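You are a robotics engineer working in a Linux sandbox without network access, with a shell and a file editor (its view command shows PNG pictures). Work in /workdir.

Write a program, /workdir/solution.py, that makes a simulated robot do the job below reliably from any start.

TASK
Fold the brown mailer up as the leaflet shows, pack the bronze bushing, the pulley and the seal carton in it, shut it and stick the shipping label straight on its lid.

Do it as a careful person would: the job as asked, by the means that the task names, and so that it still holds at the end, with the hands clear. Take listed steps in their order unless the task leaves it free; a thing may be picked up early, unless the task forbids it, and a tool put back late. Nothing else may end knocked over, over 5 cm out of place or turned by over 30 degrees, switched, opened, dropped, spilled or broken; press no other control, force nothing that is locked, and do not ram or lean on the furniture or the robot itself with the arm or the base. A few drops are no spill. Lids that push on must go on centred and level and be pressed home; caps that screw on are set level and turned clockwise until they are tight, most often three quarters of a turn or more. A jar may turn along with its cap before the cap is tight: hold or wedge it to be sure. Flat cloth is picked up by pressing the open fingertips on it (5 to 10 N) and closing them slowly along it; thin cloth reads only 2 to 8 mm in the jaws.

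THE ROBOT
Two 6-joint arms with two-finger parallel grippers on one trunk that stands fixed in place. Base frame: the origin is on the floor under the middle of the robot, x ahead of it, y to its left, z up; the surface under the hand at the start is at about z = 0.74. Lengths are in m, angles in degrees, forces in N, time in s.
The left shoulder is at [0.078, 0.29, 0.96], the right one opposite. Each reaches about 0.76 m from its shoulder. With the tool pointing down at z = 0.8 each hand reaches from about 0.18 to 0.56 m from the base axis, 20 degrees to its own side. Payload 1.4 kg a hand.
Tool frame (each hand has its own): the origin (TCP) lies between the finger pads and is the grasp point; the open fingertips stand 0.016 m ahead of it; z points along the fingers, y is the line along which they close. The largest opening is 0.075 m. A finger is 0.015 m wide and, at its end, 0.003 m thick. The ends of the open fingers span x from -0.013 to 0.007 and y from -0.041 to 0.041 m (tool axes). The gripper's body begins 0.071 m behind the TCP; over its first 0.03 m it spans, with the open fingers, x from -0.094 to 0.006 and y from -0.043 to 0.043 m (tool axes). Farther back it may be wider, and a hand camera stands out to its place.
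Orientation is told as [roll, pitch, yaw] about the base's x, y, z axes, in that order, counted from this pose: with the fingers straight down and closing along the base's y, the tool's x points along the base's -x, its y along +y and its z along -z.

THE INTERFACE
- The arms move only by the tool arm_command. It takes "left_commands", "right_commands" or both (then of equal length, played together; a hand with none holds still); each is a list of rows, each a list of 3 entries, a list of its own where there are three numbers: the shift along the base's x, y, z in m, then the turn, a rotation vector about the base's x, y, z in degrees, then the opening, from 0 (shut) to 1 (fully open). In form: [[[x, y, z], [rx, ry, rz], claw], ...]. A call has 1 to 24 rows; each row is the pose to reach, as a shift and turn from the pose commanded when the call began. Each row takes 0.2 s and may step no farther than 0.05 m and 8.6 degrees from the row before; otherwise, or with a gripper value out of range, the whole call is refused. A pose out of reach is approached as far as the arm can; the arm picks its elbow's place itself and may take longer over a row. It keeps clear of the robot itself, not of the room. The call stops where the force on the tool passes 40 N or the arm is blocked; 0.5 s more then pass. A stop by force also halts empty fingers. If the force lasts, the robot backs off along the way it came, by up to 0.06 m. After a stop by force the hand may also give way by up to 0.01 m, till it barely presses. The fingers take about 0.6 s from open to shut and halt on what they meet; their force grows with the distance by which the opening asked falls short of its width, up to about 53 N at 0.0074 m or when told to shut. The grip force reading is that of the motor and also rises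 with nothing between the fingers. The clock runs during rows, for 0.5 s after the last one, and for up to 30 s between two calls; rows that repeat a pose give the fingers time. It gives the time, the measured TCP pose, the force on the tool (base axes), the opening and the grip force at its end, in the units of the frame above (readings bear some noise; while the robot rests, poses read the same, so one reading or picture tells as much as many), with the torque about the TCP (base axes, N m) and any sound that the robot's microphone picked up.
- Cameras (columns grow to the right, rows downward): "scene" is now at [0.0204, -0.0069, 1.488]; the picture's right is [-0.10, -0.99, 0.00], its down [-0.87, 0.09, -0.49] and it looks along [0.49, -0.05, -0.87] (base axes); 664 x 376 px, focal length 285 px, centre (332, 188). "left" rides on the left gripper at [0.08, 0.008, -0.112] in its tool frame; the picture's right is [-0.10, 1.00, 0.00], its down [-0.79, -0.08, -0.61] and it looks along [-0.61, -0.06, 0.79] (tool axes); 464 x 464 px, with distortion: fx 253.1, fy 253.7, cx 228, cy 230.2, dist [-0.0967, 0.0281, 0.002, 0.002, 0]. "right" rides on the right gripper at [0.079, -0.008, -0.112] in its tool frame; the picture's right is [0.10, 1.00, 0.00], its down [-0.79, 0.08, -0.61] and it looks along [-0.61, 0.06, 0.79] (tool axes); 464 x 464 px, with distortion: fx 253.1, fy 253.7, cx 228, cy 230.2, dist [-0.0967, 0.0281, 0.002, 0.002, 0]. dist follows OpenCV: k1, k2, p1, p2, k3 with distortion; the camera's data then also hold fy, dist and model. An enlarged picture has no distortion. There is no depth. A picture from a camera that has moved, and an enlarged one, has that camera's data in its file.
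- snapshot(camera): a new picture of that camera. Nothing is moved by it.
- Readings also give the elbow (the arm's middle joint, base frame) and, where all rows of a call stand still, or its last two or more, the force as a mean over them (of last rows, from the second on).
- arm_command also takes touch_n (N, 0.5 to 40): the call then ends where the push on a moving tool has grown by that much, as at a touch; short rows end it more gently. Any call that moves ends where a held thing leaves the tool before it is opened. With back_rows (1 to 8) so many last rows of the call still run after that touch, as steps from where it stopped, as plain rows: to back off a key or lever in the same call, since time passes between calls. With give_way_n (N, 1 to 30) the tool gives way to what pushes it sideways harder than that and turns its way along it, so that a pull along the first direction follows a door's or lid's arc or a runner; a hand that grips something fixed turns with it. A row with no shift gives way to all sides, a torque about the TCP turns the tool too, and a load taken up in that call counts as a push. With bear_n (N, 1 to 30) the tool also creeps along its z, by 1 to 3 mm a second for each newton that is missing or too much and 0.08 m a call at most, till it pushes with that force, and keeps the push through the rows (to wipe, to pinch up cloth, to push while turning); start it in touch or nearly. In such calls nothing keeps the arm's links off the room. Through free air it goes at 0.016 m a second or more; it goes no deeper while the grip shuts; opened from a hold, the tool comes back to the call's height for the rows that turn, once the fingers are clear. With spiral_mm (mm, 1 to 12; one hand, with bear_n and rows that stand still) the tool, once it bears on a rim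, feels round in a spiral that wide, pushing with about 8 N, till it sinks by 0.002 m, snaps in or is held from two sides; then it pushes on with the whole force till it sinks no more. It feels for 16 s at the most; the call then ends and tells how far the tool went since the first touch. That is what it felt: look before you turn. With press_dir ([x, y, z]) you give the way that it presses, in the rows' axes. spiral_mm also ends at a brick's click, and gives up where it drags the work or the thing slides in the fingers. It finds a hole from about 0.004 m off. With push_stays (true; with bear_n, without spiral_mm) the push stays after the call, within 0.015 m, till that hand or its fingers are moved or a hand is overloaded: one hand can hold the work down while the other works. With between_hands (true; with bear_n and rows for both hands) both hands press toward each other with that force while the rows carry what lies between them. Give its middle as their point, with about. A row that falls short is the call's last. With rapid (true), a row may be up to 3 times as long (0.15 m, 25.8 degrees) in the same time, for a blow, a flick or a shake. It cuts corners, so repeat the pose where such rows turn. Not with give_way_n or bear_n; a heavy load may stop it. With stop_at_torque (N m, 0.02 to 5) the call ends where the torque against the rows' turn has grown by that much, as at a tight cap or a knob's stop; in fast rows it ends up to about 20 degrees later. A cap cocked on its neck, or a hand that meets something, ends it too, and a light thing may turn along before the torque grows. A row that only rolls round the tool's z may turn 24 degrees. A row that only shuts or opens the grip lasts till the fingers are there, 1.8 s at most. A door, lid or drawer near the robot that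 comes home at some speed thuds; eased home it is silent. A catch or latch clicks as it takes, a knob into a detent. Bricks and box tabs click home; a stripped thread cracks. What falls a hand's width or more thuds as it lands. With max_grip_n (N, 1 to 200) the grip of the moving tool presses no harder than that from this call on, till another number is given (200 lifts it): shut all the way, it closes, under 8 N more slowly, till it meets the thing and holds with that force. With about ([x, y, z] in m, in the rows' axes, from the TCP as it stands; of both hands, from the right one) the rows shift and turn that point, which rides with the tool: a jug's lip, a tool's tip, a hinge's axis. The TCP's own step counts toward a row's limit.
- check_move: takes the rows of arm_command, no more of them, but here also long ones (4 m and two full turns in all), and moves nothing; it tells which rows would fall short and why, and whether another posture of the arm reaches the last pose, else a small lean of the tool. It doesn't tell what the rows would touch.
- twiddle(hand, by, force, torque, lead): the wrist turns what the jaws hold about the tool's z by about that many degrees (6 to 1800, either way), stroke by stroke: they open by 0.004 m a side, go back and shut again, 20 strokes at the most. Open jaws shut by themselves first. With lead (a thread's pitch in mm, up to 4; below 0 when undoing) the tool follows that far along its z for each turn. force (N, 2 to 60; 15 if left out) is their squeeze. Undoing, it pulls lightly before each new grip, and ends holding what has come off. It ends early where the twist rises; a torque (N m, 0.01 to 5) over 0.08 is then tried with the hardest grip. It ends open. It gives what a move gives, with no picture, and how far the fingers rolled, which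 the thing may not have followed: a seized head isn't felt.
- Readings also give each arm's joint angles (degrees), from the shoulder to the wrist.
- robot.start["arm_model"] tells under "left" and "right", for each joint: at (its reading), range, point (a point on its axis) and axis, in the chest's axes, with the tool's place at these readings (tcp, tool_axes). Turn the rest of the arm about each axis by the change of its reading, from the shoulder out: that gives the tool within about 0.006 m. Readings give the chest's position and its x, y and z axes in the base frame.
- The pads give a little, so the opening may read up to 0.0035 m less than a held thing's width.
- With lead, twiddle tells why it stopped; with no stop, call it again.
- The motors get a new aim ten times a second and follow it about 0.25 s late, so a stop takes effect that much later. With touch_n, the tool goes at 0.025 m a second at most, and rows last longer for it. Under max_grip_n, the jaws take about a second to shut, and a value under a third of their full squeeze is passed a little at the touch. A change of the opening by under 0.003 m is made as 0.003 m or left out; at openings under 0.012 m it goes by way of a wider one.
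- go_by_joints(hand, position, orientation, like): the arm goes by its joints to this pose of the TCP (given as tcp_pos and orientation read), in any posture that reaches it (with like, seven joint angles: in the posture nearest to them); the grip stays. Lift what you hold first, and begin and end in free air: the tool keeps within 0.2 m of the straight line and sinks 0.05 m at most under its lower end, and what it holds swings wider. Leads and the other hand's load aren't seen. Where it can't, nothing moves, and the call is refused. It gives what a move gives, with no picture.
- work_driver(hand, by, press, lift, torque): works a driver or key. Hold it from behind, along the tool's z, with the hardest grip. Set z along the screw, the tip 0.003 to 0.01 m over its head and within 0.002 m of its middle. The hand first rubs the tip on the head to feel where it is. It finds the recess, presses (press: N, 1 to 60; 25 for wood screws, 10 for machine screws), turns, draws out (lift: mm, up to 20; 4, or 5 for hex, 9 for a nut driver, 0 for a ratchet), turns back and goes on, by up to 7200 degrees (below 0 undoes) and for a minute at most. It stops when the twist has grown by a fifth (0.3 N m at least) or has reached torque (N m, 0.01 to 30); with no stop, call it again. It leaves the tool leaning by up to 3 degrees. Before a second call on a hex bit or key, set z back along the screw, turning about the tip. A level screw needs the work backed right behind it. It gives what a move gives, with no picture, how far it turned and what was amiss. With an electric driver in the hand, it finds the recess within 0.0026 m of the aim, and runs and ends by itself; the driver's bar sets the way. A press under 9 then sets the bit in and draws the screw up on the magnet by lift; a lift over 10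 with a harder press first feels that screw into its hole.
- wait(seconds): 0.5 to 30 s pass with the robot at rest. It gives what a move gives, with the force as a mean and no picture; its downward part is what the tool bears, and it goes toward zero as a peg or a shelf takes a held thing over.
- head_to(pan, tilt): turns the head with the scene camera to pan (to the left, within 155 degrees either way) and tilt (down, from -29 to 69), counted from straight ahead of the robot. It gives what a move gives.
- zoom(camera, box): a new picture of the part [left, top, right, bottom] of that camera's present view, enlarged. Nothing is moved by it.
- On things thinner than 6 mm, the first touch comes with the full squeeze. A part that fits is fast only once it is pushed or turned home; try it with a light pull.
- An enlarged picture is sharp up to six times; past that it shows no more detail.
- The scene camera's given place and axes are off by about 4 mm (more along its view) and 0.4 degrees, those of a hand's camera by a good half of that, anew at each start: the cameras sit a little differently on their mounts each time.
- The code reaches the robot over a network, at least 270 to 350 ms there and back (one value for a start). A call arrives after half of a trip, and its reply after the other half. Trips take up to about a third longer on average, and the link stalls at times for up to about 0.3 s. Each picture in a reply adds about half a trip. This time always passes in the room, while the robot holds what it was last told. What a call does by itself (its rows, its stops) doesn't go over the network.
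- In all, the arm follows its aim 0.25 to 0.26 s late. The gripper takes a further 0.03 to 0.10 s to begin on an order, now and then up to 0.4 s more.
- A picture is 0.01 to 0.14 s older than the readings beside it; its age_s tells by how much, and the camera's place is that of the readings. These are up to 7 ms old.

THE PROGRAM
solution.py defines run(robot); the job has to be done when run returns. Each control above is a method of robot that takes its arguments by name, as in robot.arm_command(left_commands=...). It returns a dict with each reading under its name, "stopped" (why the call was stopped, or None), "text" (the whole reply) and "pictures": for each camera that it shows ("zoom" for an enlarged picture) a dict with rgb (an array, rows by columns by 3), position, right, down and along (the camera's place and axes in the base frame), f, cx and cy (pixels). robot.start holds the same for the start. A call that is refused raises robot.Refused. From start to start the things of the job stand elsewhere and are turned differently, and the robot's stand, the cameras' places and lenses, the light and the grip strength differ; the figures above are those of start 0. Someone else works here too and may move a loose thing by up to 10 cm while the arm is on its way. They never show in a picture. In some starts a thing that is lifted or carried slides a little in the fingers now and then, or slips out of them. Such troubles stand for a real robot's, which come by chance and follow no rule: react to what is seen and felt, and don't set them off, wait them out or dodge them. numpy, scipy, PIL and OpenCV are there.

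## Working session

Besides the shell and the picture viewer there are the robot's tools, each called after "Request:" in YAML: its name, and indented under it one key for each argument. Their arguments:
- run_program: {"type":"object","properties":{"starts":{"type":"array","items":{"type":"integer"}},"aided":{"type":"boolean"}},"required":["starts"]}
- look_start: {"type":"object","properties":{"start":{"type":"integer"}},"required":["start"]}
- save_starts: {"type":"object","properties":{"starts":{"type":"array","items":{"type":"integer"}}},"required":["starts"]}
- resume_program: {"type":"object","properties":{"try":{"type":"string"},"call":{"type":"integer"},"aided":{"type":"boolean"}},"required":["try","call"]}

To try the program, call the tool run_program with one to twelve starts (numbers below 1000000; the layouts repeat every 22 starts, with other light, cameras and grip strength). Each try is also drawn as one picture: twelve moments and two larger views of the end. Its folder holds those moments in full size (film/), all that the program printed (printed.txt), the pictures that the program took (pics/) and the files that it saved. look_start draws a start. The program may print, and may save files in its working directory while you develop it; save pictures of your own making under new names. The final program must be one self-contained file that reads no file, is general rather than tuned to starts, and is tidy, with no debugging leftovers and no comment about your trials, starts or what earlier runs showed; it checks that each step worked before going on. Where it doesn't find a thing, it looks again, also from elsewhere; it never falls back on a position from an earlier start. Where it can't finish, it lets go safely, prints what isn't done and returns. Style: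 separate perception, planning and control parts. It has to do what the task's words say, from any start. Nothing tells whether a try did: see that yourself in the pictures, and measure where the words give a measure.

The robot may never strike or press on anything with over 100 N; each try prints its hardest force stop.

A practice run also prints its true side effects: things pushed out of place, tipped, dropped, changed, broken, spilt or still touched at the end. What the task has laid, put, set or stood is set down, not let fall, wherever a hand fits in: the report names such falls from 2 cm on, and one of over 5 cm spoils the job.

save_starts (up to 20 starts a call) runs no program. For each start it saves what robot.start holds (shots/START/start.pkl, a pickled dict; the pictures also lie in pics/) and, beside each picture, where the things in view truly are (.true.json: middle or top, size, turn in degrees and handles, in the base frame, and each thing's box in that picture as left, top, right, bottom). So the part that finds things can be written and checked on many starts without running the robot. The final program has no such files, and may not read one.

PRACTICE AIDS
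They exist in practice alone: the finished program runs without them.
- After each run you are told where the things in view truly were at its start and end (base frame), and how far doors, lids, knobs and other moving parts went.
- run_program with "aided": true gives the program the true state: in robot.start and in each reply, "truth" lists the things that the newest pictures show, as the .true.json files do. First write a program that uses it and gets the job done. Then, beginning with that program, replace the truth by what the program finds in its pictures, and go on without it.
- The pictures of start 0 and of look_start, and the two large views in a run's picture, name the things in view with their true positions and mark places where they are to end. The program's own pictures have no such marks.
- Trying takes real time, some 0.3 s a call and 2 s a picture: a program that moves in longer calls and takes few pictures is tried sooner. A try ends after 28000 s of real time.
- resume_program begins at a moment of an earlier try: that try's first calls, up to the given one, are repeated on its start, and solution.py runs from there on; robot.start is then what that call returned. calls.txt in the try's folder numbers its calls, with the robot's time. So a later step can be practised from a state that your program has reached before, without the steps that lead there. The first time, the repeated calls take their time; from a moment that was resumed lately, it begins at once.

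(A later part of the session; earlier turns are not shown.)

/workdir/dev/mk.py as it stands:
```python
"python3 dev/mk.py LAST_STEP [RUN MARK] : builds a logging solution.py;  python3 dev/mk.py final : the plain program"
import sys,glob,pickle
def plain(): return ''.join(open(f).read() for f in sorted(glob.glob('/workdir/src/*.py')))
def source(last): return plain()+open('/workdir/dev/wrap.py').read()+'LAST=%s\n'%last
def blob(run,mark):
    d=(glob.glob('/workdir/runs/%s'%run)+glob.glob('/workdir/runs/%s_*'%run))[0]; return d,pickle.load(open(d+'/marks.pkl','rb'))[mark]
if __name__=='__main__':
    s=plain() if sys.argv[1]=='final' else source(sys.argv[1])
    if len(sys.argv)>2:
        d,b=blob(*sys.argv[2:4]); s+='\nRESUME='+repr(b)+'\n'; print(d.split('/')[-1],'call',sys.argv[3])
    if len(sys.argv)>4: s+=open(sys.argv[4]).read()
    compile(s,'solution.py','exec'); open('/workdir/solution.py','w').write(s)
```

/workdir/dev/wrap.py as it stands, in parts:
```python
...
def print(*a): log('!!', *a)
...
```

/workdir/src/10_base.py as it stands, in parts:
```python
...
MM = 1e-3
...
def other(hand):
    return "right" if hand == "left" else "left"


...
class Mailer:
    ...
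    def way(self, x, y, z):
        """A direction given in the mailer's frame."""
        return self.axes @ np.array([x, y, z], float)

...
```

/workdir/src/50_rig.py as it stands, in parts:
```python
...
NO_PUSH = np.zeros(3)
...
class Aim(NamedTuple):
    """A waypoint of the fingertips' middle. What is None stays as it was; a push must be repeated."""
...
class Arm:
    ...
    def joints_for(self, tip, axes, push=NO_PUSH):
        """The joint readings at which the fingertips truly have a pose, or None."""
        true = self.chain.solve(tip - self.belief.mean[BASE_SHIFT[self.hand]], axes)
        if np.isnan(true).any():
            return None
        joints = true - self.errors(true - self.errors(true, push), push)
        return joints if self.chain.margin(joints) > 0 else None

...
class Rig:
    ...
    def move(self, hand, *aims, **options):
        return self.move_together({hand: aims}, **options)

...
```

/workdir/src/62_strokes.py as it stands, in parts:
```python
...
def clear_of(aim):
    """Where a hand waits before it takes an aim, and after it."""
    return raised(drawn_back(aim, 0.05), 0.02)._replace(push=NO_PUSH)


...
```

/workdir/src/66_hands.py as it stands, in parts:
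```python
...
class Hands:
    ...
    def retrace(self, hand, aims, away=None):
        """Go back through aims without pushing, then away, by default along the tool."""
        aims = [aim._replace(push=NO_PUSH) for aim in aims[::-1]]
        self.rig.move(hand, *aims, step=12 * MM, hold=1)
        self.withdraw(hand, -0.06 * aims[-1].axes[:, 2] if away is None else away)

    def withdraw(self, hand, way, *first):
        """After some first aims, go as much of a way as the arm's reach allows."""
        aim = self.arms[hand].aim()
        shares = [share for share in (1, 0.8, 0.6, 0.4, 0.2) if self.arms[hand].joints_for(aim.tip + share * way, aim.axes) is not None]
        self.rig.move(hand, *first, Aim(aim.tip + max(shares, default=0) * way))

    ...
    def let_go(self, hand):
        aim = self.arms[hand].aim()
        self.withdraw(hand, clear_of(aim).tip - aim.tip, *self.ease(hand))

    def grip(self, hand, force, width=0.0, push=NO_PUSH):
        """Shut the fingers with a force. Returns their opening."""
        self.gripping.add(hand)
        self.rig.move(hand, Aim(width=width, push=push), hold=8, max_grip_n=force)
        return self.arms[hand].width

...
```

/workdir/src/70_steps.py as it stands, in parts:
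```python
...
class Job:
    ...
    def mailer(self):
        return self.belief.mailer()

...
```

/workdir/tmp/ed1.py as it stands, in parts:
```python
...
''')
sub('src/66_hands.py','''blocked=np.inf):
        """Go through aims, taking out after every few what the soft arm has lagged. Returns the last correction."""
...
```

View /workdir/tmp/a.png

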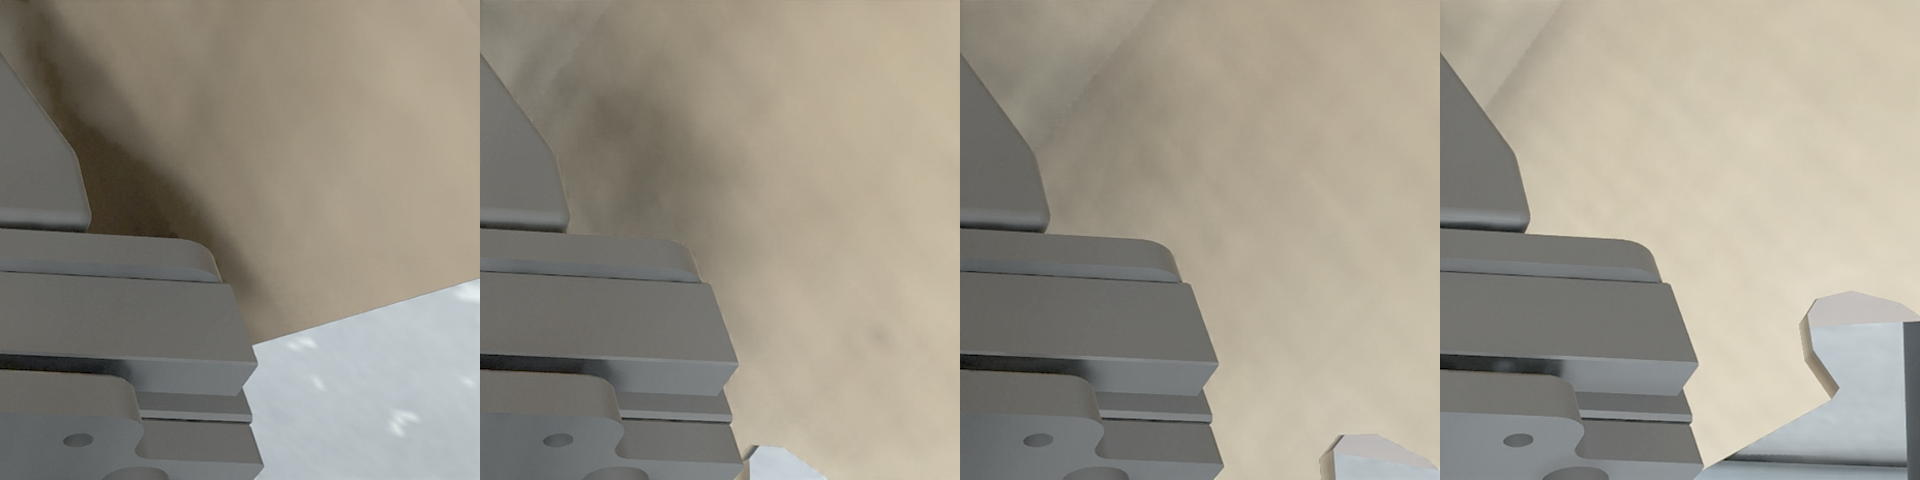

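```bash
cd /workdir && grep -H "passed its limit" runs/1[1-3]*/printed.txt | cut -c1-130; grep -n "PINCH_FORCE" src/*.py; sed -n 250,266p src/70_steps.py; sed -n '/^def clear_of/,/^$/p' src/62_strokes.py; for s in 705 710 728; do echo == $s; grep -n "wait\|go_by" runs/134_start$s/calls.txt | head -12 | tr '\n' ';'; echo; done; sed -n '/    def move/,/    def settle/p' src/50_rig.py | head -110
```

```text
runs/122_start427/printed.txt:Trouble with the front wall: stopped in row 3 (left hand): the force on the tool passed its limit at
runs/122_start433/printed.txt:Trouble with the front wall: stopped in row 12 (left hand): the force on the tool passed its limit a
runs/122_start437/printed.txt:Trouble with the front wall: stopped in row 12 (left hand): the force on the tool passed its limit a
runs/124_start506/printed.txt:Trouble with the front wall: stopped in row 3 (left hand): the force on the tool passed its limit at
runs/124_start516/printed.txt:Trouble with dragging the blank: stopped in row 9 (left hand): the force on the tool passed its limi
runs/124_start516/printed.txt:Trouble with the right side wall: stopped in row 4 (left hand): the force on the tool passed its lim
runs/124_start519/printed.txt:Trouble with dragging the blank: stopped in row 9 (left hand): the force on the tool passed its limi
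runs/124_start524/printed.txt:Trouble with the back wall: stopped in row 4 (left hand): the force on the tool passed its limit at 
runs/127_start627/printed.txt:Trouble with dragging the blank: stopped in row 13 (left hand): the force on the tool passed its lim
runs/127_start628/printed.txt:Trouble with dragging the blank: stopped in row 11 (left hand): the force on the tool passed its lim
runs/127_start631/printed.txt:Trouble with the front wall: stopped in row 6 (left hand): the force on the tool passed its limit at
runs/127_start633/printed.txt:Trouble with the front wall: stopped in row 6 (left hand): the force on the tool passed its limit at
runs/127_start635/printed.txt:Trouble with dragging the blank: stopped in row 13 (left hand): the force on the tool passed its lim
runs/127_start635/printed.txt:Trouble with the right side wall: stopped in row 4 (left hand): the force on the tool passed its lim
runs/127_start636/printed.txt:Trouble with dragging the blank: stopped in row 8 (left hand): the force on the tool passed its limi
runs/127_start636/printed.txt:Trouble with dragging the blank: stopped in row 7 (left hand): the force on the tool passed its limi
runs/127_start637/printed.txt:Trouble with the front wall: stopped in row 12 (left hand): the force on the tool passed its limit a
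runs/128_start640/printed.txt:Trouble with the right side wall: stopped in row 4 (left hand): the force on the tool passed its lim
runs/128_start643/printed.txt:Trouble with taking the label: stopped in row 5 (right hand): the force on the tool passed its limit
runs/128_start645/printed.txt:Trouble with the front wall: stopped in row 12 (left hand): the force on the tool passed its limit a
runs/130_start643/printed.txt:w0 {'max_grip_n': 40} 1929.2 [0.3566, -0.2367, 0.8298] [-44.6, 5.4, 80.8] [0.4, -0.3, -0.2] 0.0002 2
runs/134_start705/printed.txt:Trouble with the front wall: stopped in row 7 (left hand): the force on the tool passed its limit at
runs/134_start710/printed.txt:Trouble with the front wall: stopped in row 2 (left hand): the force on the tool passed its limit at
runs/134_start728/printed.txt:Trouble with the front wall: stopped in row 3 (left hand): the force on the tool passed its limit at
src/64_folds.py:49:PINCH_FORCE = 22.0
src/64_folds.py:69:            [[pinch.hovering()] + [pinch.aim(a, pinch.length + 4 * MM, 4 * MM * UP, -PINCH_FORCE * UP) for a in (-3, 20, tilt)]
src/70_steps.py:190:        rig, planned, down = self.rig, self.mailer, -PINCH_FORCE * UP
                if np.linalg.norm(lift[-1].tip - rig.arms[hand].pose()[0]) < 0.02:
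                    break
        offset = self.hands.follow(hand, swing)
        for aim, force in zip(crease, (12, 18, 20)):
            toward = unit(aim.push)
            offset = offset - toward * (offset @ toward)
            rig.move(hand, aim._replace(tip=aim.tip + offset, push=force * toward), step=8 * MM, hold=2)
        for force in (24, 28, 32):
            rig.wait(2)
            if fold_reached(mailer, wall, rig.arms[hand].pose()[0]) > 158:
                break
            rig.move(hand, Aim(push=force * toward), hold=1)
        rig.wait(6)
        self.hands.retrace(hand, swing + crease, away)
        self.hands.let_go(other(hand))

    def fold_ears(self):
def clear_of(aim):
    """Where a hand waits before it takes an aim, and after it."""
    return raised(drawn_back(aim, 0.05), 0.02)._replace(push=NO_PUSH)

== 705
221:221 474.6 s wait;222:222 475.6 s go_by_joints;224:224 478.3 s wait;225:225 479.3 s go_by_joints;271:271 594.0 s wait;272:272 600.8 s wait;300:300 665.2 s wait;301:301 672.0 s wait;360:360 819.0 s wait;400:400 916.3 s wait;444:444 1023.6 s wait;471:471 1092.9 s wait;
== 710
185:185 403.1 s wait;186:186 404.1 s go_by_joints;187:187 405.4 s wait;188:188 406.5 s go_by_joints;217:217 478.7 s wait;218:218 479.8 s go_by_joints;220:220 482.6 s wait;221:221 483.7 s go_by_joints;244:244 535.4 s wait;245:245 542.3 s wait;255:255 570.6 s wait;256:256 571.7 s go_by_joints;
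== 728
167:167 381.2 s wait;168:168 382.2 s go_by_joints;170:170 385.1 s wait;171:171 386.1 s go_by_joints;195:195 438.6 s wait;196:196 445.4 s wait;226:226 515.6 s wait;227:227 522.4 s wait;285:285 669.5 s wait;323:323 765.1 s wait;365:365 872.8 s wait;389:389 937.2 s wait;
    def move_together(self, paths, step=20 * MM, spin=5.0, hold=0, **options):
        """Lead the hands through equally many aims, in straight lines of at most step and spin a row."""
        starts = {hand: self.arms[hand].aim() for hand in paths}
        rows = {hand: [self.arms[hand].row] for hand in paths}
        for aims in zip(*paths.values()):
            ends, count = {}, 1
            for (hand, start), aim in zip(starts.items(), aims):
                end = ends[hand] = Aim(*(old if new is None else new for old, new in zip(start, aim)))
                count = max(count, np.linalg.norm(end.tip - start.tip) / step, np.linalg.norm(end.push - start.push) / 4,
                            np.linalg.norm(log_rot(end.axes @ start.axes.T)) / DEG / spin)
            for hand in paths:
                rows[hand] += self.arms[hand].line(rows[hand][-1], starts[hand], ends[hand], int(np.ceil(count - 0.01)))
            starts = ends
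        return self.play({hand: rows[hand][1:] for hand in paths}, hold, **options)

    def move(self, hand, *aims, **options):
        return self.move_together({hand: aims}, **options)

    def approach(self, hand, aim):
        """Go to an aim next to something, slowly at the last, and settle there."""
        way = aim.tip - self.arms[hand].aim().tip
        if np.linalg.norm(way) > 0.02:
            self.move(hand, aim._replace(tip=aim.tip - 0.015 * unit(way)))
        self.move(hand, aim, step=5 * MM, hold=2)
        self.settle(hand)

    def swing(self, routes, hold=0):
        """Take hands through free air by way of far-off aims, joint by joint."""
        rows = {}
        for hand, aims in routes.items():
            arm = self.arms[hand]
            rows[hand] = [arm.row]
            for aim in aims:
                wanted, last = arm.joints_for(aim.tip, aim.axes), rows[hand][-1]
                if wanted is None:
                    raise Failure(f"the {hand} hand cannot reach {np.round(aim.tip, 3)}")
                rows[hand] += [last] + arm.sweep(last, wanted, last.width if aim.width is None else aim.width)
        self.play({hand: hand_rows[2:] for hand, hand_rows in rows.items()}, hold)

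    def settle(self, *hands, within=1.2 * MM, tries=3):
```

```bash
cd /workdir && sed -n 228,250p src/70_steps.py; grep -n "raise_wall" src/*.py; cat > solution.py <<'EOF'
import numpy as np
from scipy.spatial.transform import Rotation as R
def show(robot, tag):
    r = robot.snapshot(camera="scene")
    for t in r.get("truth") or []:
        if t["name"] in ("brown mailer",):
            print(tag, {k: v for k, v in t.items() if k in ("centre", "tilt", "yaw", "now")})
def go(robot, shift, n=6):
    rows = [[list(np.array(shift) * k / n), [0, 0, 0], 0.0] for k in range(1, n + 1)]
    r = robot.arm_command(right_commands=rows + rows[-1:])
    print("  ", r["right_tcp_pos"], r["right_orientation"], r["right_contact_force"], r["stopped"])
def run(robot):
    ax = R.from_euler("xyz", robot.start["right_orientation"], degrees=True).as_matrix() @ np.diag([-1, 1, -1])
    z = ax[:, 2]; up = np.array([0, 0, 1.0])
    away = -0.05 * z + 0.02 * up
    go(robot, -away + 0.015 * np.array([0.866, 0.5, 0]), 9)
    show(robot, "down")
    go(robot, away, 4)
    show(robot, "lift")
EOF
```

```text
            self.drag_to(stand_for_walls(self.belief), 0.02, 5)
        spots = [(x, -24) for x in (-20, 0, 20)]
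        phases = self.held_stroke("left", back_wall_touches, spots, 20, [{"back wall": 160, "lid": -58}])
        rest = {"back wall": 92, "lid": -23, "tuck flap": 20, "left back ear": -38, "right back ear": -40}
        self.raise_wall("left", "back wall", phases, rest, self.mailer.way(-0.07, 0, 0.01))

    def raise_front_wall(self):
        spots = itertools.product((-122, -108), (20, 28))
        shapes = [{"front wall": angle} for angle in (75, 100, 130)] + [{"front wall": 158, "left front ear": -75, "right front ear": -75}]
        phases = self.held_stroke("right", front_wall_touches, spots, 22, shapes)
        self.raise_wall("right", "front wall", phases, {"front wall": 96, "left front ear": -42, "right front ear": -42})

    def raise_wall(self, hand, wall, phases, rest, away=None):
        """Swing a wall up and press it far past upright, against its ears, till the crease has set."""
        rig, mailer = self.rig, self.mailer
        entry, lift, swing, crease = phases
        self.hands.enter(hand, entry)
        self.belief.expect(rest)
        if lift:
            rig.move(hand, lift[0], step=8 * MM, hold=2)
            for aims in (lift[1:], lift[-2:], lift[-2:]):  # a fingertip that is held up goes back and comes again
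                rig.move(hand, *aims, step=9 * MM)
                if np.linalg.norm(lift[-1].tip - rig.arms[hand].pose()[0]) < 0.02:
src/70_steps.py:232:        self.raise_wall("left", "back wall", phases, rest, self.mailer.way(-0.07, 0, 0.01))
src/70_steps.py:238:        self.raise_wall("right", "front wall", phases, {"front wall": 96, "left front ear": -42, "right front ear": -42})
src/70_steps.py:240:    def raise_wall(self, hand, wall, phases, rest, away=None):
```

Request:
resume_program:
  try: "134_start710"
  call: 249
  aided: true

```text
start 710: the program ran to its end; ended at 561 s after 4 calls; force stops 0; side effects: none; picture: runs/138_start710/film.png
truly, at the start (base frame, m): brown mailer middle [0.545, 0.022, 0.741], turned 80.0 degrees; bronze bushing middle [0.336, 0.26, 0.749], turned -6.0 degrees; brown mailer inside top [0.541, 0.022, 0.743], turned 80.0 degrees; pulley middle [0.624, 0.362, 0.748], turned 3.0 degrees; seal carton middle [0.437, 0.252, 0.748], turned 59.0 degrees; shipping label middle [0.448, -0.389, 0.815], turned -59.0 degrees; brown mailer left lid wing middle [0.365, -0.054, 0.741], turned to 0.0 degrees (shut 90.0, open 0.0); brown mailer tuck flap middle [0.307, 0.063, 0.741], turned to -0.0 degrees (shut 90.0, open 0.0); brown mailer lid middle [0.383, 0.05, 0.741], turned to -0.0 degrees (shut 90.0, open 0.0); brown mailer left back ear middle [0.446, -0.075, 0.741], turned to 0.0 degrees (shut 90.0, open 0.0); brown mailer back wall middle [0.463, 0.036, 0.741], turned to -0.0 degrees (shut 90.0, open 0.0); brown mailer left wall top middle [0.518, -0.136, 0.741], turned to -0.0 degrees (shut 90.0, open 0.0); brown mailer left outer wall middle [0.524, -0.102, 0.741], turned to -0.0 degrees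 (shut 90.0, open 0.0); brown mailer left inner wall middle [0.512, -0.169, 0.741], turned to -0.0 degrees (shut 90.0, open 0.0); brown mailer right lid wing middle [0.401, 0.153, 0.741], turned to 0.0 degrees (shut 90.0, open 0.0); brown mailer right back ear middle [0.484, 0.146, 0.741], turned to 0.0 degrees (shut 90.0, open 0.0)
truly, at the end (base frame, m): brown mailer middle [0.382, 0.03, 0.741], turned -58.0 degrees; bronze bushing middle [0.495, 0.501, 0.749], turned 44.0 degrees; brown mailer inside top [0.386, 0.032, 0.743], turned -58.0 degrees; pulley middle [0.321, 0.532, 0.748], turned 85.0 degrees; seal carton middle [0.408, 0.531, 0.748], turned 162.0 degrees; shipping label middle [0.448, -0.389, 0.815], turned -59.0 degrees; brown mailer front wall middle [0.314, -0.012, 0.754], turned to 23.4 degrees (shut 90.0, open 0.0); brown mailer back wall middle [0.425, 0.056, 0.773], turned to 92.5 degrees (shut 90.0, open 0.0); brown mailer lid middle [0.433, 0.061, 0.853], turned to -14.7 degrees (shut 90.0, open 0.0); brown mailer right front ear middle [0.374, -0.107, 0.753], turned to -0.0 degrees (shut 90.0, open 0.0); brown mailer right outer wall middle [0.448, -0.077, 0.742], turned to 0.1 degrees (shut 90.0, open 0.0); brown mailer right lid wing middle [0.487, -0.029, 0.853], turned to 1.1 degrees (shut 90.0, open 0.0); brown mailer right back ear middle [0.493, -0.028, 0.772], turned to -38.4 degrees (shut 90.0, open 0.0); brown mailer left front ear middle [0.256, 0.084, 0.753], turned to 0.0 degrees (shut 90.0, open 0.0); brown mailer tuck flap middle [0.436, 0.063, 0.929], turned to 26.2 degrees (shut 90.0, open 0.0); brown mailer right wall top middle [0.466, -0.106, 0.742], turned to 0.1 degrees (shut 90.0, open 0.0)
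truly, parts that move: brown mailer left lid wing turns from 90 (shut) to 0 (open) degrees: 0 at the start, 0 to 1.4 on the way, 1.4 at the end; brown mailer tuck flap turns from 90 (shut) to 0 (open) degrees: -0 at the start, -0 to 26.2 on the way, 26.2 at the end; brown mailer lid turns from 90 (shut) to 0 (open) degrees: -0 at the start, -14.7 to -0 on the way, -14.7 at the end; brown mailer left back ear turns from 90 (shut) to 0 (open) degrees: 0 at the start, -35.5 to 0 on the way, -35.5 at the end; brown mailer back wall turns from 90 (shut) to 0 (open) degrees: -0 at the start, -0 to 93.3 on the way, 92.5 at the end; brown mailer left wall top turns from 90 (shut) to 0 (open) degrees: -0 at the start, -0 to -0 on the way, -0 at the end; brown mailer left outer wall turns from 90 (shut) to 0 (open) degrees: -0 at the start, -0 to 2.3 on the way, 0.3 at the end; brown mailer left inner wall turns from 90 (shut) to 0 (open) degrees: -0 at the start, -0 to -0 on the way, -0 at the end
   [0.3939, 0.0171, 0.7474] [-42.3, -4.6, 134.4] [-1.2, -1.4, 2.1] None
down {'centre': [0.382, 0.03, 0.741], 'yaw': -58.0, 'tilt': 0}
   [0.3764, -0.0048, 0.7971] [-43.1, -4.7, 134.4] [1.4, 2.2, -2.0] None
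lift {'centre': [0.382, 0.03, 0.741], 'yaw': -58.0, 'tilt': 0}
```

```bash
cd /workdir && cp old/final_134.py solution.py
```

```text
(no output)
```

```bash
cd /workdir && python3 - <<'EOF'
import sys
sys.path.insert(0,'dev'); from ed import sub
sub('src/66_hands.py', '''    def grip(self, hand, force, width=0.0, push=NO_PUSH):
''', '''    def shed(self, hand, shift):
        """Let go, then touch down lightly a little way off: that frees a card whose edge has caught on the gripper."""
        arm = self.arms[hand]
        aim = arm.aim()
        self.let_go(hand)
        if arm.joints_for(aim.tip + shift, arm.aim().axes) is not None:
            self.rig.move(hand, Aim(aim.tip + shift), step=8 * MM, hold=1)
            self.withdraw(hand, clear_of(aim).tip - aim.tip)

    def grip(self, hand, force, width=0.0, push=NO_PUSH):
''')
sub('src/70_steps.py', '''phases, rest, self.mailer.way(-0.07, 0, 0.01))
''', '''phases, rest, self.mailer.way(-0.07, 0, 0.01))
        self.hands.shed("right", self.mailer.way(0, 0.015, 0))
''', '''"left front ear": -42, "right front ear": -42})
''', '''"left front ear": -42, "right front ear": -42})
        self.hands.let_go("left")
''', '''        self.hands.retrace(hand, swing + crease, away)
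        self.hands.let_go(other(hand))
''', '''        self.hands.retrace(hand, swing + crease, away)
''')
EOF
grep -n "def way" -A4 src/*.py; cat dev/dd.sh; diff -r old/src_134 src; (time timeout 400 dev/dd.sh 120_start225 8) 2>&1 | tail -15
```

```text
src/10_base.py:197:    def way(self, x, y, z):
src/10_base.py-198-        """A direction given in the mailer's frame."""
src/10_base.py-199-        return self.axes @ np.array([x, y, z], float)
src/10_base.py-200-
src/10_base.py-201-    def tool(self, wrist_side, camera_side):
--
src/64_folds.py:505:def way_from_flaps(mailer, name, sighting):
src/64_folds.py-506-    """How far a part in the box has to go, in mm of the box's frame, to be out of the way of the lid's flaps."""
src/64_folds.py-507-    (left, front, _), (right, _, _) = (end(outline_in(mailer, name, sighting), axis=0) for end in (np.min, np.max))
src/64_folds.py-508-    return np.array([max(-CLEAR_X - left, 0) + min(CLEAR_X - right, 0), max(CLEAR_Y - front, 0), 0])
src/64_folds.py-509-
--
src/70_steps.py:463:    def way_from_flaps(self, name):
src/70_steps.py-464-        return way_from_flaps(self.mailer, name, self.belief.things[name])
src/70_steps.py-465-
src/70_steps.py-466-    def pack_part(self, name):
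src/70_steps.py-467-        if not is_inside(self.mailer, self.eyes.find(name)):
#!/bin/bash
# dev/dd.sh RUN_startN [LAST] [python]: dry run from the end of the bearings
cd /workdir; m=$(grep -m1 "== laying out\|== making room" runs/$1/log.txt | grep -o "^#[0-9]*" | tr -d '#')
OMP_NUM_THREADS=1 OPENBLAS_NUM_THREADS=1 timeout 560 python3 dev/dry.py $1 $m ${2:-8} "Dev.step=1;$3" > tmp/dry_$1.txt 2>&1
diff -r old/src_134/66_hands.py src/66_hands.py
90a91,99
>     def shed(self, hand, shift):
>         """Let go, then touch down lightly a little way off: that frees a card whose edge has caught on the gripper."""
>         arm = self.arms[hand]
>         aim = arm.aim()
>         self.let_go(hand)
>         if arm.joints_for(aim.tip + shift, arm.aim().axes) is not None:
>             self.rig.move(hand, Aim(aim.tip + shift), step=8 * MM, hold=1)
>             self.withdraw(hand, clear_of(aim).tip - aim.tip)
> 
diff -r old/src_134/70_steps.py src/70_steps.py
232a233
>         self.hands.shed("right", self.mailer.way(0, 0.015, 0))
238a240
>         self.hands.let_go("left")
264d265
<         self.hands.let_go(other(hand))

real	1m25.434s
user	1m15.721s
sys	0m5.537s
```

```bash
cd /workdir && grep -n "Traceback\|Trouble\|Stopped\|Error" tmp/dry_120_start225.txt | head; tail -3 tmp/dry_120_start225.txt | cut -c1-200; grep -n "class Aim" -A8 src/*.py; cp -r src old/src_139; python3 dev/mk.py final; cp solution.py old/final_139.py; diff solution.py old/final_134.py | wc -l; python3 -m pyflakes solution.py 2>&1 | head; grep -n "open(\|pickle\|imwrite\|\.save(\|truth" solution.py | head
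```

```text
#571 > laying the label
#586 > pressing the label on
ok 605 84 s
src/50_rig.py:21:class Aim(NamedTuple):
src/50_rig.py-22-    """A waypoint of the fingertips' middle. What is None stays as it was; a push must be repeated."""
src/50_rig.py-23-    tip: np.ndarray = None
src/50_rig.py-24-    axes: np.ndarray = None
src/50_rig.py-25-    width: float = None
src/50_rig.py-26-    push: np.ndarray = NO_PUSH
src/50_rig.py-27-
src/50_rig.py-28-
src/50_rig.py-29-def raised(aim, height):
16
python3.13: No module named pyflakes
2722:    def open(self, hand, width, push=NO_PUSH):
2729:        self.open(hand, width)
2750:                    self.open(hand, min(self.arms[hand].width + 0.015, JAW_SPAN))
3102:        hands.open(side, 0.03)
3155:            hands.open(hand, 0.02)
3299:        self.hands.open("left", rig.arms["left"].width + (0.009 if height > 0.05 else 0.025))
3424:        hands.open("right", 0.012)
```

Request:
run_program:
  starts: [732,715,716,717,718,719,720,721,722,723,724,725]

```text
start 732: the program ran to its end; ended at 2301 s after 957 calls; force stops 0; side effects: none; picture: runs/139_start732/film.png
truly, at the start (base frame, m): brown mailer middle [0.545, 0.022, 0.741], turned 80.0 degrees; bronze bushing middle [0.336, 0.26, 0.749], turned -6.0 degrees; brown mailer inside top [0.541, 0.022, 0.743], turned 80.0 degrees; pulley middle [0.624, 0.362, 0.748], turned 3.0 degrees; seal carton middle [0.437, 0.252, 0.748], turned 59.0 degrees; shipping label middle [0.448, -0.389, 0.815], turned -59.0 degrees; brown mailer right lid wing middle [0.401, 0.153, 0.741], turned to 0.0 degrees (shut 90.0, open 0.0); brown mailer left lid wing middle [0.365, -0.054, 0.741], turned to 0.0 degrees (shut 90.0, open 0.0); brown mailer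 tuck flap middle [0.307, 0.063, 0.741], turned to -0.0 degrees (shut 90.0, open 0.0); brown mailer right back ear middle [0.484, 0.146, 0.741], turned to 0.0 degrees (shut 90.0, open 0.0); brown mailer lid middle [0.383, 0.05, 0.741], turned to -0.0 degrees (shut 90.0, open 0.0); brown mailer left back ear middle [0.446, -0.075, 0.741], turned to 0.0 degrees (shut 90.0, open 0.0); brown mailer back wall middle [0.463, 0.036, 0.741], turned to -0.0 degrees (shut 90.0, open 0.0); brown mailer right inner wall middle [0.578, 0.213, 0.741], turned to -0.0 degrees (shut 90.0, open 0.0); brown mailer right wall top middle [0.572, 0.179, 0.741], turned to -0.0 degrees (shut 90.0, open 0.0); brown mailer right outer wall middle [0.566, 0.145, 0.741], turned to -0.0 degrees (shut 90.0, open 0.0)
truly, at the end (base frame, m): brown mailer middle [0.412, 0.029, 0.741], turned -91.0 degrees; bronze bushing middle [0.43, 0.076, 0.752], turned 27.0 degrees; shipping label middle [0.413, 0.006, 0.804], turned -92.0 degrees; label feeder middle [0.489, -0.364, 0.777], turned -59.0 degrees; brown mailer left wall top middle [0.413, 0.119, 0.805], turned to 80.7 degrees (shut 90.0, open 0.0)
truly, parts that move: brown mailer right lid wing turns from 90 (shut) to 0 (open) degrees: 0 at the start, 0 to 172 on the way, 94.2 at the end; brown mailer left lid wing turns from 90 (shut) to 0 (open) degrees: 0 at the start, 0 to 172 on the way, 94.4 at the end; brown mailer tuck flap turns from 90 (shut) to 0 (open) degrees: -0 at the start, -0 to 134.7 on the way, 88.1 at the end; brown mailer right back ear turns from 90 (shut) to 0 (open) degrees: 0 at the start, -68.5 to 172 on the way, 89.5 at the end; brown mailer lid turns from 90 (shut) to 0 (open) degrees: -0 at the start, -64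 to 91.5 on the way, 91.5 at the end; brown mailer left back ear turns from 90 (shut) to 0 (open) degrees: 0 at the start, -63.9 to 172 on the way, 89.5 at the end; brown mailer back wall turns from 90 (shut) to 0 (open) degrees: -0 at the start, -0 to 158.1 on the way, 91.1 at the end; brown mailer right inner wall turns from 90 (shut) to 0 (open) degrees: -0 at the start, -0 to 110.2 on the way, 98.2 at the end
Trouble with the left side wall: the left hand is held up
The mailer is folded, packed, shut and labelled.

start 715: the program ran to its end; ended at 2276 s after 949 calls; force stops 1, the hardest at 40 N; side effects: none; picture: runs/139_start715/film.png
truly, at the start (base frame, m): brown mailer middle [0.482, 0.039, 0.741], turned 132.0 degrees; bronze bushing middle [0.516, 0.287, 0.749], turned 23.0 degrees; brown mailer inside top [0.479, 0.037, 0.743], turned 132.0 degrees; pulley middle [0.554, 0.414, 0.748], turned 35.0 degrees; seal carton middle [0.586, 0.19, 0.748], turned 10.0 degrees; shipping label middle [0.448, -0.339, 0.815], turned -124.0 degrees; brown mailer right lid wing middle [0.29, 0.009, 0.741], turned to 0.0 degrees (shut 90.0, open 0.0); brown mailer tuck flap middle [0.301, -0.122, 0.741], turned to -0.0 degrees (shut 90.0, open 0.0); brown mailer lid middle [0.359, -0.07, 0.741], turned to -0.0 degrees (shut 90.0, open 0.0); brown mailer right back ear middle [0.346, 0.069, 0.741], turned to 0.0 degrees (shut 90.0, open 0.0); brown mailer back wall middle [0.42, -0.016, 0.741], turned to -0.0 degrees (shut 90.0, open 0.0); brown mailer left lid wing middle [0.429, -0.148, 0.741], turned to 0.0 degrees (shut 90.0, open 0.0); brown mailer right outer wall middle [0.399, 0.133, 0.741], turned to -0.0 degrees (shut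 90.0, open 0.0); brown mailer right wall top middle [0.376, 0.159, 0.741], turned to -0.0 degrees (shut 90.0, open 0.0); brown mailer left back ear middle [0.496, -0.099, 0.741], turned to 0.0 degrees (shut 90.0, open 0.0); brown mailer right inner wall middle [0.353, 0.184, 0.741], turned to -0.0 degrees (shut 90.0, open 0.0)
truly, at the end (base frame, m): brown mailer middle [0.41, 0.034, 0.741], turned -95.0 degrees; bronze bushing middle [0.415, 0.084, 0.752], turned 25.0 degrees; shipping label middle [0.415, 0.009, 0.804], turned -96.0 degrees; label feeder middle [0.488, -0.366, 0.777], turned -124.0 degrees; brown mailer left wall top middle [0.418, 0.123, 0.805], turned to 80.2 degrees (shut 90.0, open 0.0)
truly, parts that move: brown mailer right lid wing turns from 90 (shut) to 0 (open) degrees: 0 at the start, -0.5 to 172 on the way, 93.4 at the end; brown mailer tuck flap turns from 90 (shut) to 0 (open) degrees: -0 at the start, -0 to 133.8 on the way, 88.1 at the end; brown mailer lid turns from 90 (shut) to 0 (open) degrees: -0 at the start, -63.2 to 91.5 on the way, 91.5 at the end; brown mailer right back ear turns from 90 (shut) to 0 (open) degrees: 0 at the start, -67.8 to 172 on the way, 89.5 at the end; brown mailer back wall turns from 90 (shut) to 0 (open) degrees: -0 at the start, -0.1 to 157.8 on the way, 91.2 at the end; brown mailer left lid wing turns from 90 (shut) to 0 (open) degrees: 0 at the start, 0 to 172 on the way, 93.4 at the end; brown mailer right outer wall turns from 90 (shut) to 0 (open) degrees: -0 at the start, -0.1 to 90.6 on the way, 89.6 at the end; brown mailer right wall top turns from 90 (shut) to 0 (open) degrees: -0 at the start, -0.1 to 98.2 on the way, 81.8 at the end
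Trouble with setting the seal carton aside: the seal carton is not square in the grip
Trouble with the front wall: stopped in row 12 (left hand): the force on the tool passed its limit at 40 N (the readings are from after the stop); the commanded pose is now the measured one
The mailer is folded, packed, shut and labelled.

start 716: the program ran to its end; ended at 2317 s after 982 calls; force stops 0; side effects: none; picture: runs/139_start716/film.png
truly, at the start (base frame, m): brown mailer middle [0.36, -0.036, 0.741], turned 145.0 degrees; bronze bushing middle [0.378, 0.181, 0.749], turned 32.0 degrees; brown mailer inside top [0.357, -0.039, 0.743], turned 145.0 degrees; pulley middle [0.43, 0.25, 0.748], turned -78.0 degrees; seal carton middle [0.493, 0.109, 0.748], turned 172.0 degrees; shipping label middle [0.379, -0.43, 0.815], turned -58.0 degrees; brown mailer back wall middle [0.312, -0.104, 0.741], turned to -0.0 degrees (shut 90.0, open 0.0); brown mailer lid middle [0.265, -0.17, 0.741], turned to -0.0 degrees (shut 90.0, open 0.0); brown mailer left back ear middle [0.405, -0.167, 0.741], turned to 0.0 degrees (shut 90.0, open 0.0); brown mailer left lid wing middle [0.351, -0.23, 0.741], turned to 0.0 degrees (shut 90.0, open 0.0); brown mailer right back ear middle [0.221, -0.037, 0.741], turned to 0.0 degrees (shut 90.0, open 0.0); brown mailer right lid wing middle [0.179, -0.109, 0.741], turned to 0.0 degrees (shut 90.0, open 0.0); brown mailer tuck flap middle [0.22, -0.234, 0.741], turned to -0.0 degrees (shut 90.0, open 0.0); brown mailer left outer wall middle [0.462, -0.107, 0.741], turned to -0.0 degrees (shut 90.0, open 0.0); brown mailer right outer wall middle [0.257, 0.036, 0.741], turned to -0.0 degrees (shut 90.0,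 open 0.0); brown mailer left wall top middle [0.491, -0.127, 0.741], turned to -0.0 degrees (shut 90.0, open 0.0)
truly, at the end (base frame, m): brown mailer middle [0.416, 0.029, 0.741], turned -81.0 degrees; bronze bushing middle [0.409, 0.075, 0.752], turned 73.0 degrees; shipping label middle [0.426, 0.011, 0.804], turned -80.0 degrees; label feeder middle [0.42, -0.405, 0.777], turned -58.0 degrees; brown mailer left wall top middle [0.402, 0.118, 0.805], turned to 81.3 degrees (shut 90.0, open 0.0); brown mailer left outer wall middle [0.401, 0.121, 0.773], turned to 89.6 degrees (shut 90.0, open 0.0)
truly, parts that move: brown mailer back wall turns from 90 (shut) to 0 (open) degrees: -0 at the start, -0 to 158.4 on the way, 91.1 at the end; brown mailer lid turns from 90 (shut) to 0 (open) degrees: -0 at the start, -68.7 to 91.5 on the way, 91.5 at the end; brown mailer left back ear turns from 90 (shut) to 0 (open) degrees: 0 at the start, -64.9 to 172 on the way, 89.5 at the end; brown mailer left lid wing turns from 90 (shut) to 0 (open) degrees: 0 at the start, 0 to 172 on the way, 93.6 at the end; brown mailer right back ear turns from 90 (shut) to 0 (open) degrees: 0 at the start, -69.5 to 172 on the way, 89.5 at the end; brown mailer right lid wing turns from 90 (shut) to 0 (open) degrees: 0 at the start, -0.1 to 172 on the way, 93.4 at the end; brown mailer tuck flap turns from 90 (shut) to 0 (open) degrees: -0 at the start, -0 to 138.4 on the way, 88.1 at the end; brown mailer left outer wall turns from 90 (shut) to 0 (open) degrees: -0 at the start, -0.1 to 90.6 on the way, 89.6 at the end
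Trouble with dragging the blank: the left hand cannot reach [0.538 0.134 0.743]
Trouble with packing the seal carton: stopped in row 7 (left hand): the held thing left the tool; the commanded pose is now the measured one
The mailer is folded, packed, shut and labelled.

start 717: the program ran to its end; ended at 519 s after 223 calls; force stops 0; side effects: mp box is still touched; picture: runs/139_start717/film.png
truly, at the start (base frame, m): brown mailer middle [0.472, -0.017, 0.741], turned -102.0 degrees; bronze bushing middle [0.622, 0.334, 0.749], turned 112.0 degrees; brown mailer inside top [0.476, -0.018, 0.743], turned -102.0 degrees; pulley middle [0.439, 0.241, 0.748], turned 146.0 degrees; seal carton middle [0.596, 0.231, 0.748], turned -82.0 degrees; shipping label middle [0.499, -0.423, 0.815], turned -94.0 degrees; brown mailer right front ear middle [0.368, -0.109, 0.741], turned to -0.0 degrees (shut 90.0, open 0.0); brown mailer right outer wall middle [0.445, -0.139, 0.741], turned to -0.0 degrees (shut 90.0, open 0.0); brown mailer right wall top middle [0.438, -0.173, 0.741], turned to -0.0 degrees (shut 90.0, open 0.0); brown mailer front wall middle [0.391, 0.001, 0.741], turned to 0.0 degrees (shut 90.0, open 0.0); brown mailer right inner wall middle [0.43, -0.206, 0.741], turned to -0.0 degrees (shut 90.0, open 0.0); brown mailer right back ear middle [0.527, -0.145, 0.741], turned to 0.0 degrees (shut 90.0, open 0.0); brown mailer left front ear middle [0.417, 0.11, 0.741], turned to -0.0 degrees (shut 90.0, open 0.0); brown mailer back wall middle [0.553, -0.035, 0.741], turned to -0.0 degrees (shut 90.0, open 0.0); brown mailer left outer wall middle [0.499, 0.105, 0.741], turned to -0.0 degrees (shut 90.0, open 0.0); brown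 mailer right lid wing middle [0.61, -0.155, 0.741], turned to 0.0 degrees (shut 90.0, open 0.0)
truly, at the end (base frame, m): brown mailer middle [0.237, -0.495, 0.943], turned 151.0 degrees; bronze bushing middle [0.369, 0.532, 0.749], turned 107.0 degrees; brown mailer inside top [0.234, -0.498, 0.941], turned 151.0 degrees; pulley middle [0.457, 0.533, 0.748], turned 179.0 degrees; seal carton middle [0.517, 0.444, 0.748], turned -18.0 degrees; shipping label middle [0.499, -0.423, 0.815], turned -94.0 degrees; brown mailer front wall middle [0.266, -0.464, 1.013], turned to 18.5 degrees (shut 90.0, open 0.0); brown mailer back wall middle [0.203, -0.547, 0.913], turned to 71.7 degrees (shut 90.0, open 0.0); brown mailer left front ear middle [0.363, -0.518, 0.995], turned to -0.0 degrees (shut 90.0, open 0.0); brown mailer left outer wall middle [0.345, -0.555, 0.925], turned to 0.0 degrees (shut 90.0, open 0.0); brown mailer left back ear middle [0.296, -0.6, 0.887], turned to -26.8 degrees (shut 90.0, open 0.0); brown mailer right front ear middle [0.168, -0.411, 1.028], turned to 0.0 degrees (shut 90.0, open 0.0); brown mailer left wall top middle [0.375, -0.572, 0.919], turned to 0.1 degrees (shut 90.0, open 0.0); brown mailer lid middle [0.167, -0.617, 0.927], turned to -15.7 degrees (shut 90.0, open 0.0); brown mailer left inner wall middle [0.404, -0.588, 0.914], turned to -0.1 degrees (shut 90.0, open 0.0); brown mailer left lid wing middle [0.258, -0.667, 0.911], turned to 1.2 degrees (shut 90.0, open 0.0)
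truly, parts that move: brown mailer right front ear turns from 90 (shut) to 0 (open) degrees: -0 at the start, -0 to -0 on the way, 0 at the end; brown mailer right outer wall turns from 90 (shut) to 0 (open) degrees: -0 at the start, -0.8 to 0.8 on the way, -0.8 at the end; brown mailer right wall top turns from 90 (shut) to 0 (open) degrees: -0 at the start, -0 to 0.6 on the way, 0.6 at the end; brown mailer front wall turns from 90 (shut) to 0 (open) degrees: 0 at the start, 0 to 53.3 on the way, 18.5 at the end; brown mailer right inner wall turns from 90 (shut) to 0 (open) degrees: -0 at the start, -0 to 0.4 on the way, 0.4 at the end; brown mailer right back ear turns from 90 (shut) to 0 (open) degrees: 0 at the start, -64.6 to 1.4 on the way, -64.6 at the end; brown mailer left front ear turns from 90 (shut) to 0 (open) degrees: -0 at the start, -0 to -0 on the way, -0 at the end; brown mailer back wall turns from 90 (shut) to 0 (open) degrees: -0 at the start, -0 to 157.7 on the way, 71.7 at the end
Stopped: the mailer does not look as it should. Not done: folding the front and back walls, folding the ears, rolling the side walls, folding the tuck flap and the wings, packing the parts, shutting the lid, sticking the label on.

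start 718: the program ran to its end; ended at 2161 s after 934 calls; force stops 1, the hardest at 40 N; side effects: none; picture: runs/139_start718/film.png
truly, at the start (base frame, m): brown mailer middle [0.425, -0.04, 0.741], turned -87.0 degrees; bronze bushing middle [0.616, 0.253, 0.749], turned 130.0 degrees; brown mailer inside top [0.429, -0.04, 0.743], turned -87.0 degrees; pulley middle [0.391, 0.333, 0.748], turned -80.0 degrees; seal carton middle [0.477, 0.256, 0.748], turned 62.0 degrees; shipping label middle [0.513, -0.358, 0.815], turned -93.0 degrees; brown mailer left inner wall middle [0.414, 0.153, 0.741], turned to -0.0 degrees (shut 90.0, open 0.0); brown mailer left wall top middle [0.416, 0.12, 0.741], turned to -0.0 degrees (shut 90.0, open 0.0); brown mailer right front ear middle [0.349, -0.157, 0.741], turned to -0.0 degrees (shut 90.0, open 0.0); brown mailer left front ear middle [0.337, 0.068, 0.741], turned to -0.0 degrees (shut 90.0, open 0.0); brown mailer front wall middle [0.342, -0.045, 0.741], turned to 0.0 degrees (shut 90.0, open 0.0); brown mailer left outer wall middle [0.418, 0.085, 0.741], turned to -0.0 degrees (shut 90.0, open 0.0); brown mailer right outer wall middle [0.431, -0.165, 0.741], turned to -0.0 degrees (shut 90.0, open 0.0); brown mailer right wall top middle [0.433, -0.2, 0.741], turned to -0.0 degrees (shut 90.0, open 0.0); brown mailer right inner wall middle [0.435, -0.234, 0.741], turned to -0.0 degrees (shut 90.0, open 0.0); brown mailer left back ear middle [0.5, 0.077, 0.741], turned to 0.0 degrees (shut 90.0, open 0.0)
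truly, at the end (base frame, m): brown mailer middle [0.402, 0.033, 0.741], turned -87.0 degrees; bronze bushing middle [0.414, 0.086, 0.752], turned 128.0 degrees; shipping label middle [0.407, 0.009, 0.804], turned -87.0 degrees; label feeder middle [0.561, -0.361, 0.777], turned -93.0 degrees; brown mailer left wall top middle [0.397, 0.123, 0.805], turned to 80.9 degrees (shut 90.0, open 0.0); brown mailer left outer wall middle [0.397, 0.126, 0.773], turned to 89.6 degrees (shut 90.0, open 0.0)
truly, parts that move: brown mailer left inner wall turns from 90 (shut) to 0 (open) degrees: -0 at the start, -0 to 111.3 on the way, 98.4 at the end; brown mailer left wall top turns from 90 (shut) to 0 (open) degrees: -0 at the start, -0.8 to 98.1 on the way, 80.9 at the end; brown mailer right front ear turns from 90 (shut) to 0 (open) degrees: -0 at the start, -78.7 to 172 on the way, 89.5 at the end; brown mailer left front ear turns from 90 (shut) to 0 (open) degrees: -0 at the start, -78.7 to 172 on the way, 89.5 at the end; brown mailer front wall turns from 90 (shut) to 0 (open) degrees: 0 at the start, 0 to 163 on the way, 89.3 at the end; brown mailer left outer wall turns from 90 (shut) to 0 (open) degrees: -0 at the start, -0.1 to 90.6 on the way, 89.6 at the end; brown mailer right outer wall turns from 90 (shut) to 0 (open) degrees: -0 at the start, -0.1 to 90.6 on the way, 89.6 at the end; brown mailer right wall top turns from 90 (shut) to 0 (open) degrees: -0 at the start, -0.1 to 98.1 on the way, 81.2 at the end
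Trouble with the front wall: stopped in row 12 (left hand): the force on the tool passed its limit at 40 N (the readings are from after the stop); the commanded pose is now the measured one
The mailer is folded, packed, shut and labelled.

start 719: the program ran to its end; ended at 2047 s after 874 calls; force stops 1, the hardest at 40 N; side effects: none; picture: runs/139_start719/film.png
truly, at the start (base frame, m): brown mailer middle [0.461, 0.135, 0.741], turned -95.0 degrees; bronze bushing middle [0.581, 0.303, 0.749], turned 83.0 degrees; brown mailer inside top [0.465, 0.135, 0.743], turned -95.0 degrees; pulley middle [0.745, 0.274, 0.748], turned 18.0 degrees; seal carton middle [0.511, 0.436, 0.748], turned -37.0 degrees; shipping label middle [0.412, -0.253, 0.815], turned -114.0 degrees; brown mailer right front ear middle [0.369, 0.031, 0.741], turned to -0.0 degrees (shut 90.0, open 0.0); brown mailer right inner wall middle [0.443, -0.058, 0.741], turned to -0.0 degrees (shut 90.0, open 0.0); brown mailer left front ear middle [0.39, 0.255, 0.741], turned to -0.0 degrees (shut 90.0, open 0.0); brown mailer right wall top middle [0.446, -0.024, 0.741], turned to -0.0 degrees (shut 90.0, open 0.0); brown mailer right outer wall middle [0.449, 0.011, 0.741], turned to -0.0 degrees (shut 90.0, open 0.0); brown mailer front wall middle [0.379, 0.143, 0.741], turned to 0.0 degrees (shut 90.0, open 0.0); brown mailer left outer wall middle [0.473, 0.26, 0.741], turned to -0.0 degrees (shut 90.0, open 0.0); brown mailer left wall top middle [0.476, 0.294, 0.741], turned to -0.0 degrees (shut 90.0, open 0.0); brown mailer left inner wall middle [0.479, 0.328, 0.741], turned to -0.0 degrees (shut 90.0, open 0.0); label feeder middle [0.456, -0.273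, 0.777], turned -114.0 degrees
truly, at the end (base frame, m): brown mailer middle [0.397, 0.034, 0.741], turned -89.0 degrees; bronze bushing middle [0.395, 0.084, 0.752], turned 107.0 degrees; shipping label middle [0.4, 0.011, 0.804], turned -89.0 degrees; label feeder middle [0.456, -0.273, 0.777], turned -114.0 degrees; brown mailer left wall top middle [0.395, 0.124, 0.805], turned to 81.0 degrees (shut 90.0, open 0.0); brown mailer left outer wall middle [0.395, 0.128, 0.773], turned to 89.6 degrees (shut 90.0, open 0.0); brown mailer left inner wall middle [0.395, 0.121, 0.775], turned to 98.3 degrees (shut 90.0, open 0.0)
truly, parts that move: brown mailer right front ear turns from 90 (shut) to 0 (open) degrees: -0 at the start, -78.3 to 172 on the way, 89.5 at the end; brown mailer right inner wall turns from 90 (shut) to 0 (open) degrees: -0 at the start, -0.1 to 110.8 on the way, 98.8 at the end; brown mailer left front ear turns from 90 (shut) to 0 (open) degrees: -0 at the start, -78.3 to 172 on the way, 89.5 at the end; brown mailer right wall top turns from 90 (shut) to 0 (open) degrees: -0 at the start, -0.8 to 98.1 on the way, 80.5 at the end; brown mailer right outer wall turns from 90 (shut) to 0 (open) degrees: -0 at the start, -0.1 to 90.6 on the way, 89.6 at the end; brown mailer front wall turns from 90 (shut) to 0 (open) degrees: 0 at the start, 0 to 162.8 on the way, 89.3 at the end; brown mailer left outer wall turns from 90 (shut) to 0 (open) degrees: -0 at the start, -0.1 to 90.6 on the way, 89.6 at the end; brown mailer left wall top turns from 90 (shut) to 0 (open) degrees: -0 at the start, -0.6 to 98 on the way, 81 at the end
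Trouble with dragging the blank: stopped in row 11 (left hand): the force on the tool passed its limit at 40 N (the readings are from after the stop); the commanded pose is now the measured one
The mailer is folded, packed, shut and labelled.

start 720: the program ran to its end; ended at 2167 s after 932 calls; force stops 0; side effects: none; picture: runs/139_start720/film.png
truly, at the start (base frame, m): brown mailer middle [0.431, 0.007, 0.741], turned -136.0 degrees; bronze bushing middle [0.496, 0.224, 0.749], turned -100.0 degrees; brown mailer inside top [0.434, 0.005, 0.743], turned -136.0 degrees; pulley middle [0.417, 0.299, 0.748], turned -156.0 degrees; seal carton middle [0.623, 0.241, 0.748], turned -107.0 degrees; shipping label middle [0.606, -0.302, 0.815], turned -93.0 degrees; brown mailer right wall top middle [0.317, -0.104, 0.741], turned to -0.0 degrees (shut 90.0, open 0.0); brown mailer right outer wall middle [0.342, -0.08, 0.741], turned to -0.0 degrees (shut 90.0, open 0.0); brown mailer right inner wall middle [0.293, -0.128, 0.741], turned to -0.0 degrees (shut 90.0, open 0.0); brown mailer right front ear middle [0.294, -0.013, 0.741], turned to -0.0 degrees (shut 90.0, open 0.0); brown mailer right back ear middle [0.408, -0.13, 0.741], turned to 0.0 degrees (shut 90.0, open 0.0); brown mailer right lid wing middle [0.471, -0.184, 0.741], turned to 0.0 degrees (shut 90.0, open 0.0); brown mailer front wall middle [0.373, 0.067, 0.741], turned to 0.0 degrees (shut 90.0, open 0.0); brown mailer back wall middle [0.489, -0.052, 0.741], turned to -0.0 degrees (shut 90.0, open 0.0); brown mailer left front ear middle [0.455, 0.144, 0.741], turned to -0.0 degrees (shut 90.0, open 0.0); brown mailer lid middle [0.546, -0.11, 0.741],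 turned to -0.0 degrees (shut 90.0, open 0.0)
truly, at the end (base frame, m): brown mailer middle [0.398, 0.036, 0.741], turned -89.0 degrees; bronze bushing middle [0.396, 0.086, 0.752], turned -81.0 degrees; shipping label middle [0.401, 0.009, 0.804], turned -90.0 degrees; brown mailer left wall top middle [0.396, 0.126, 0.805], turned to 80.8 degrees (shut 90.0, open 0.0); brown mailer left outer wall middle [0.396, 0.129, 0.773], turned to 89.6 degrees (shut 90.0, open 0.0); brown mailer left inner wall middle [0.396, 0.122, 0.775], turned to 98.4 degrees (shut 90.0, open 0.0); brown mailer left lid wing middle [0.398, 0.116, 0.779], turned to 93.7 degrees (shut 90.0, open 0.0)
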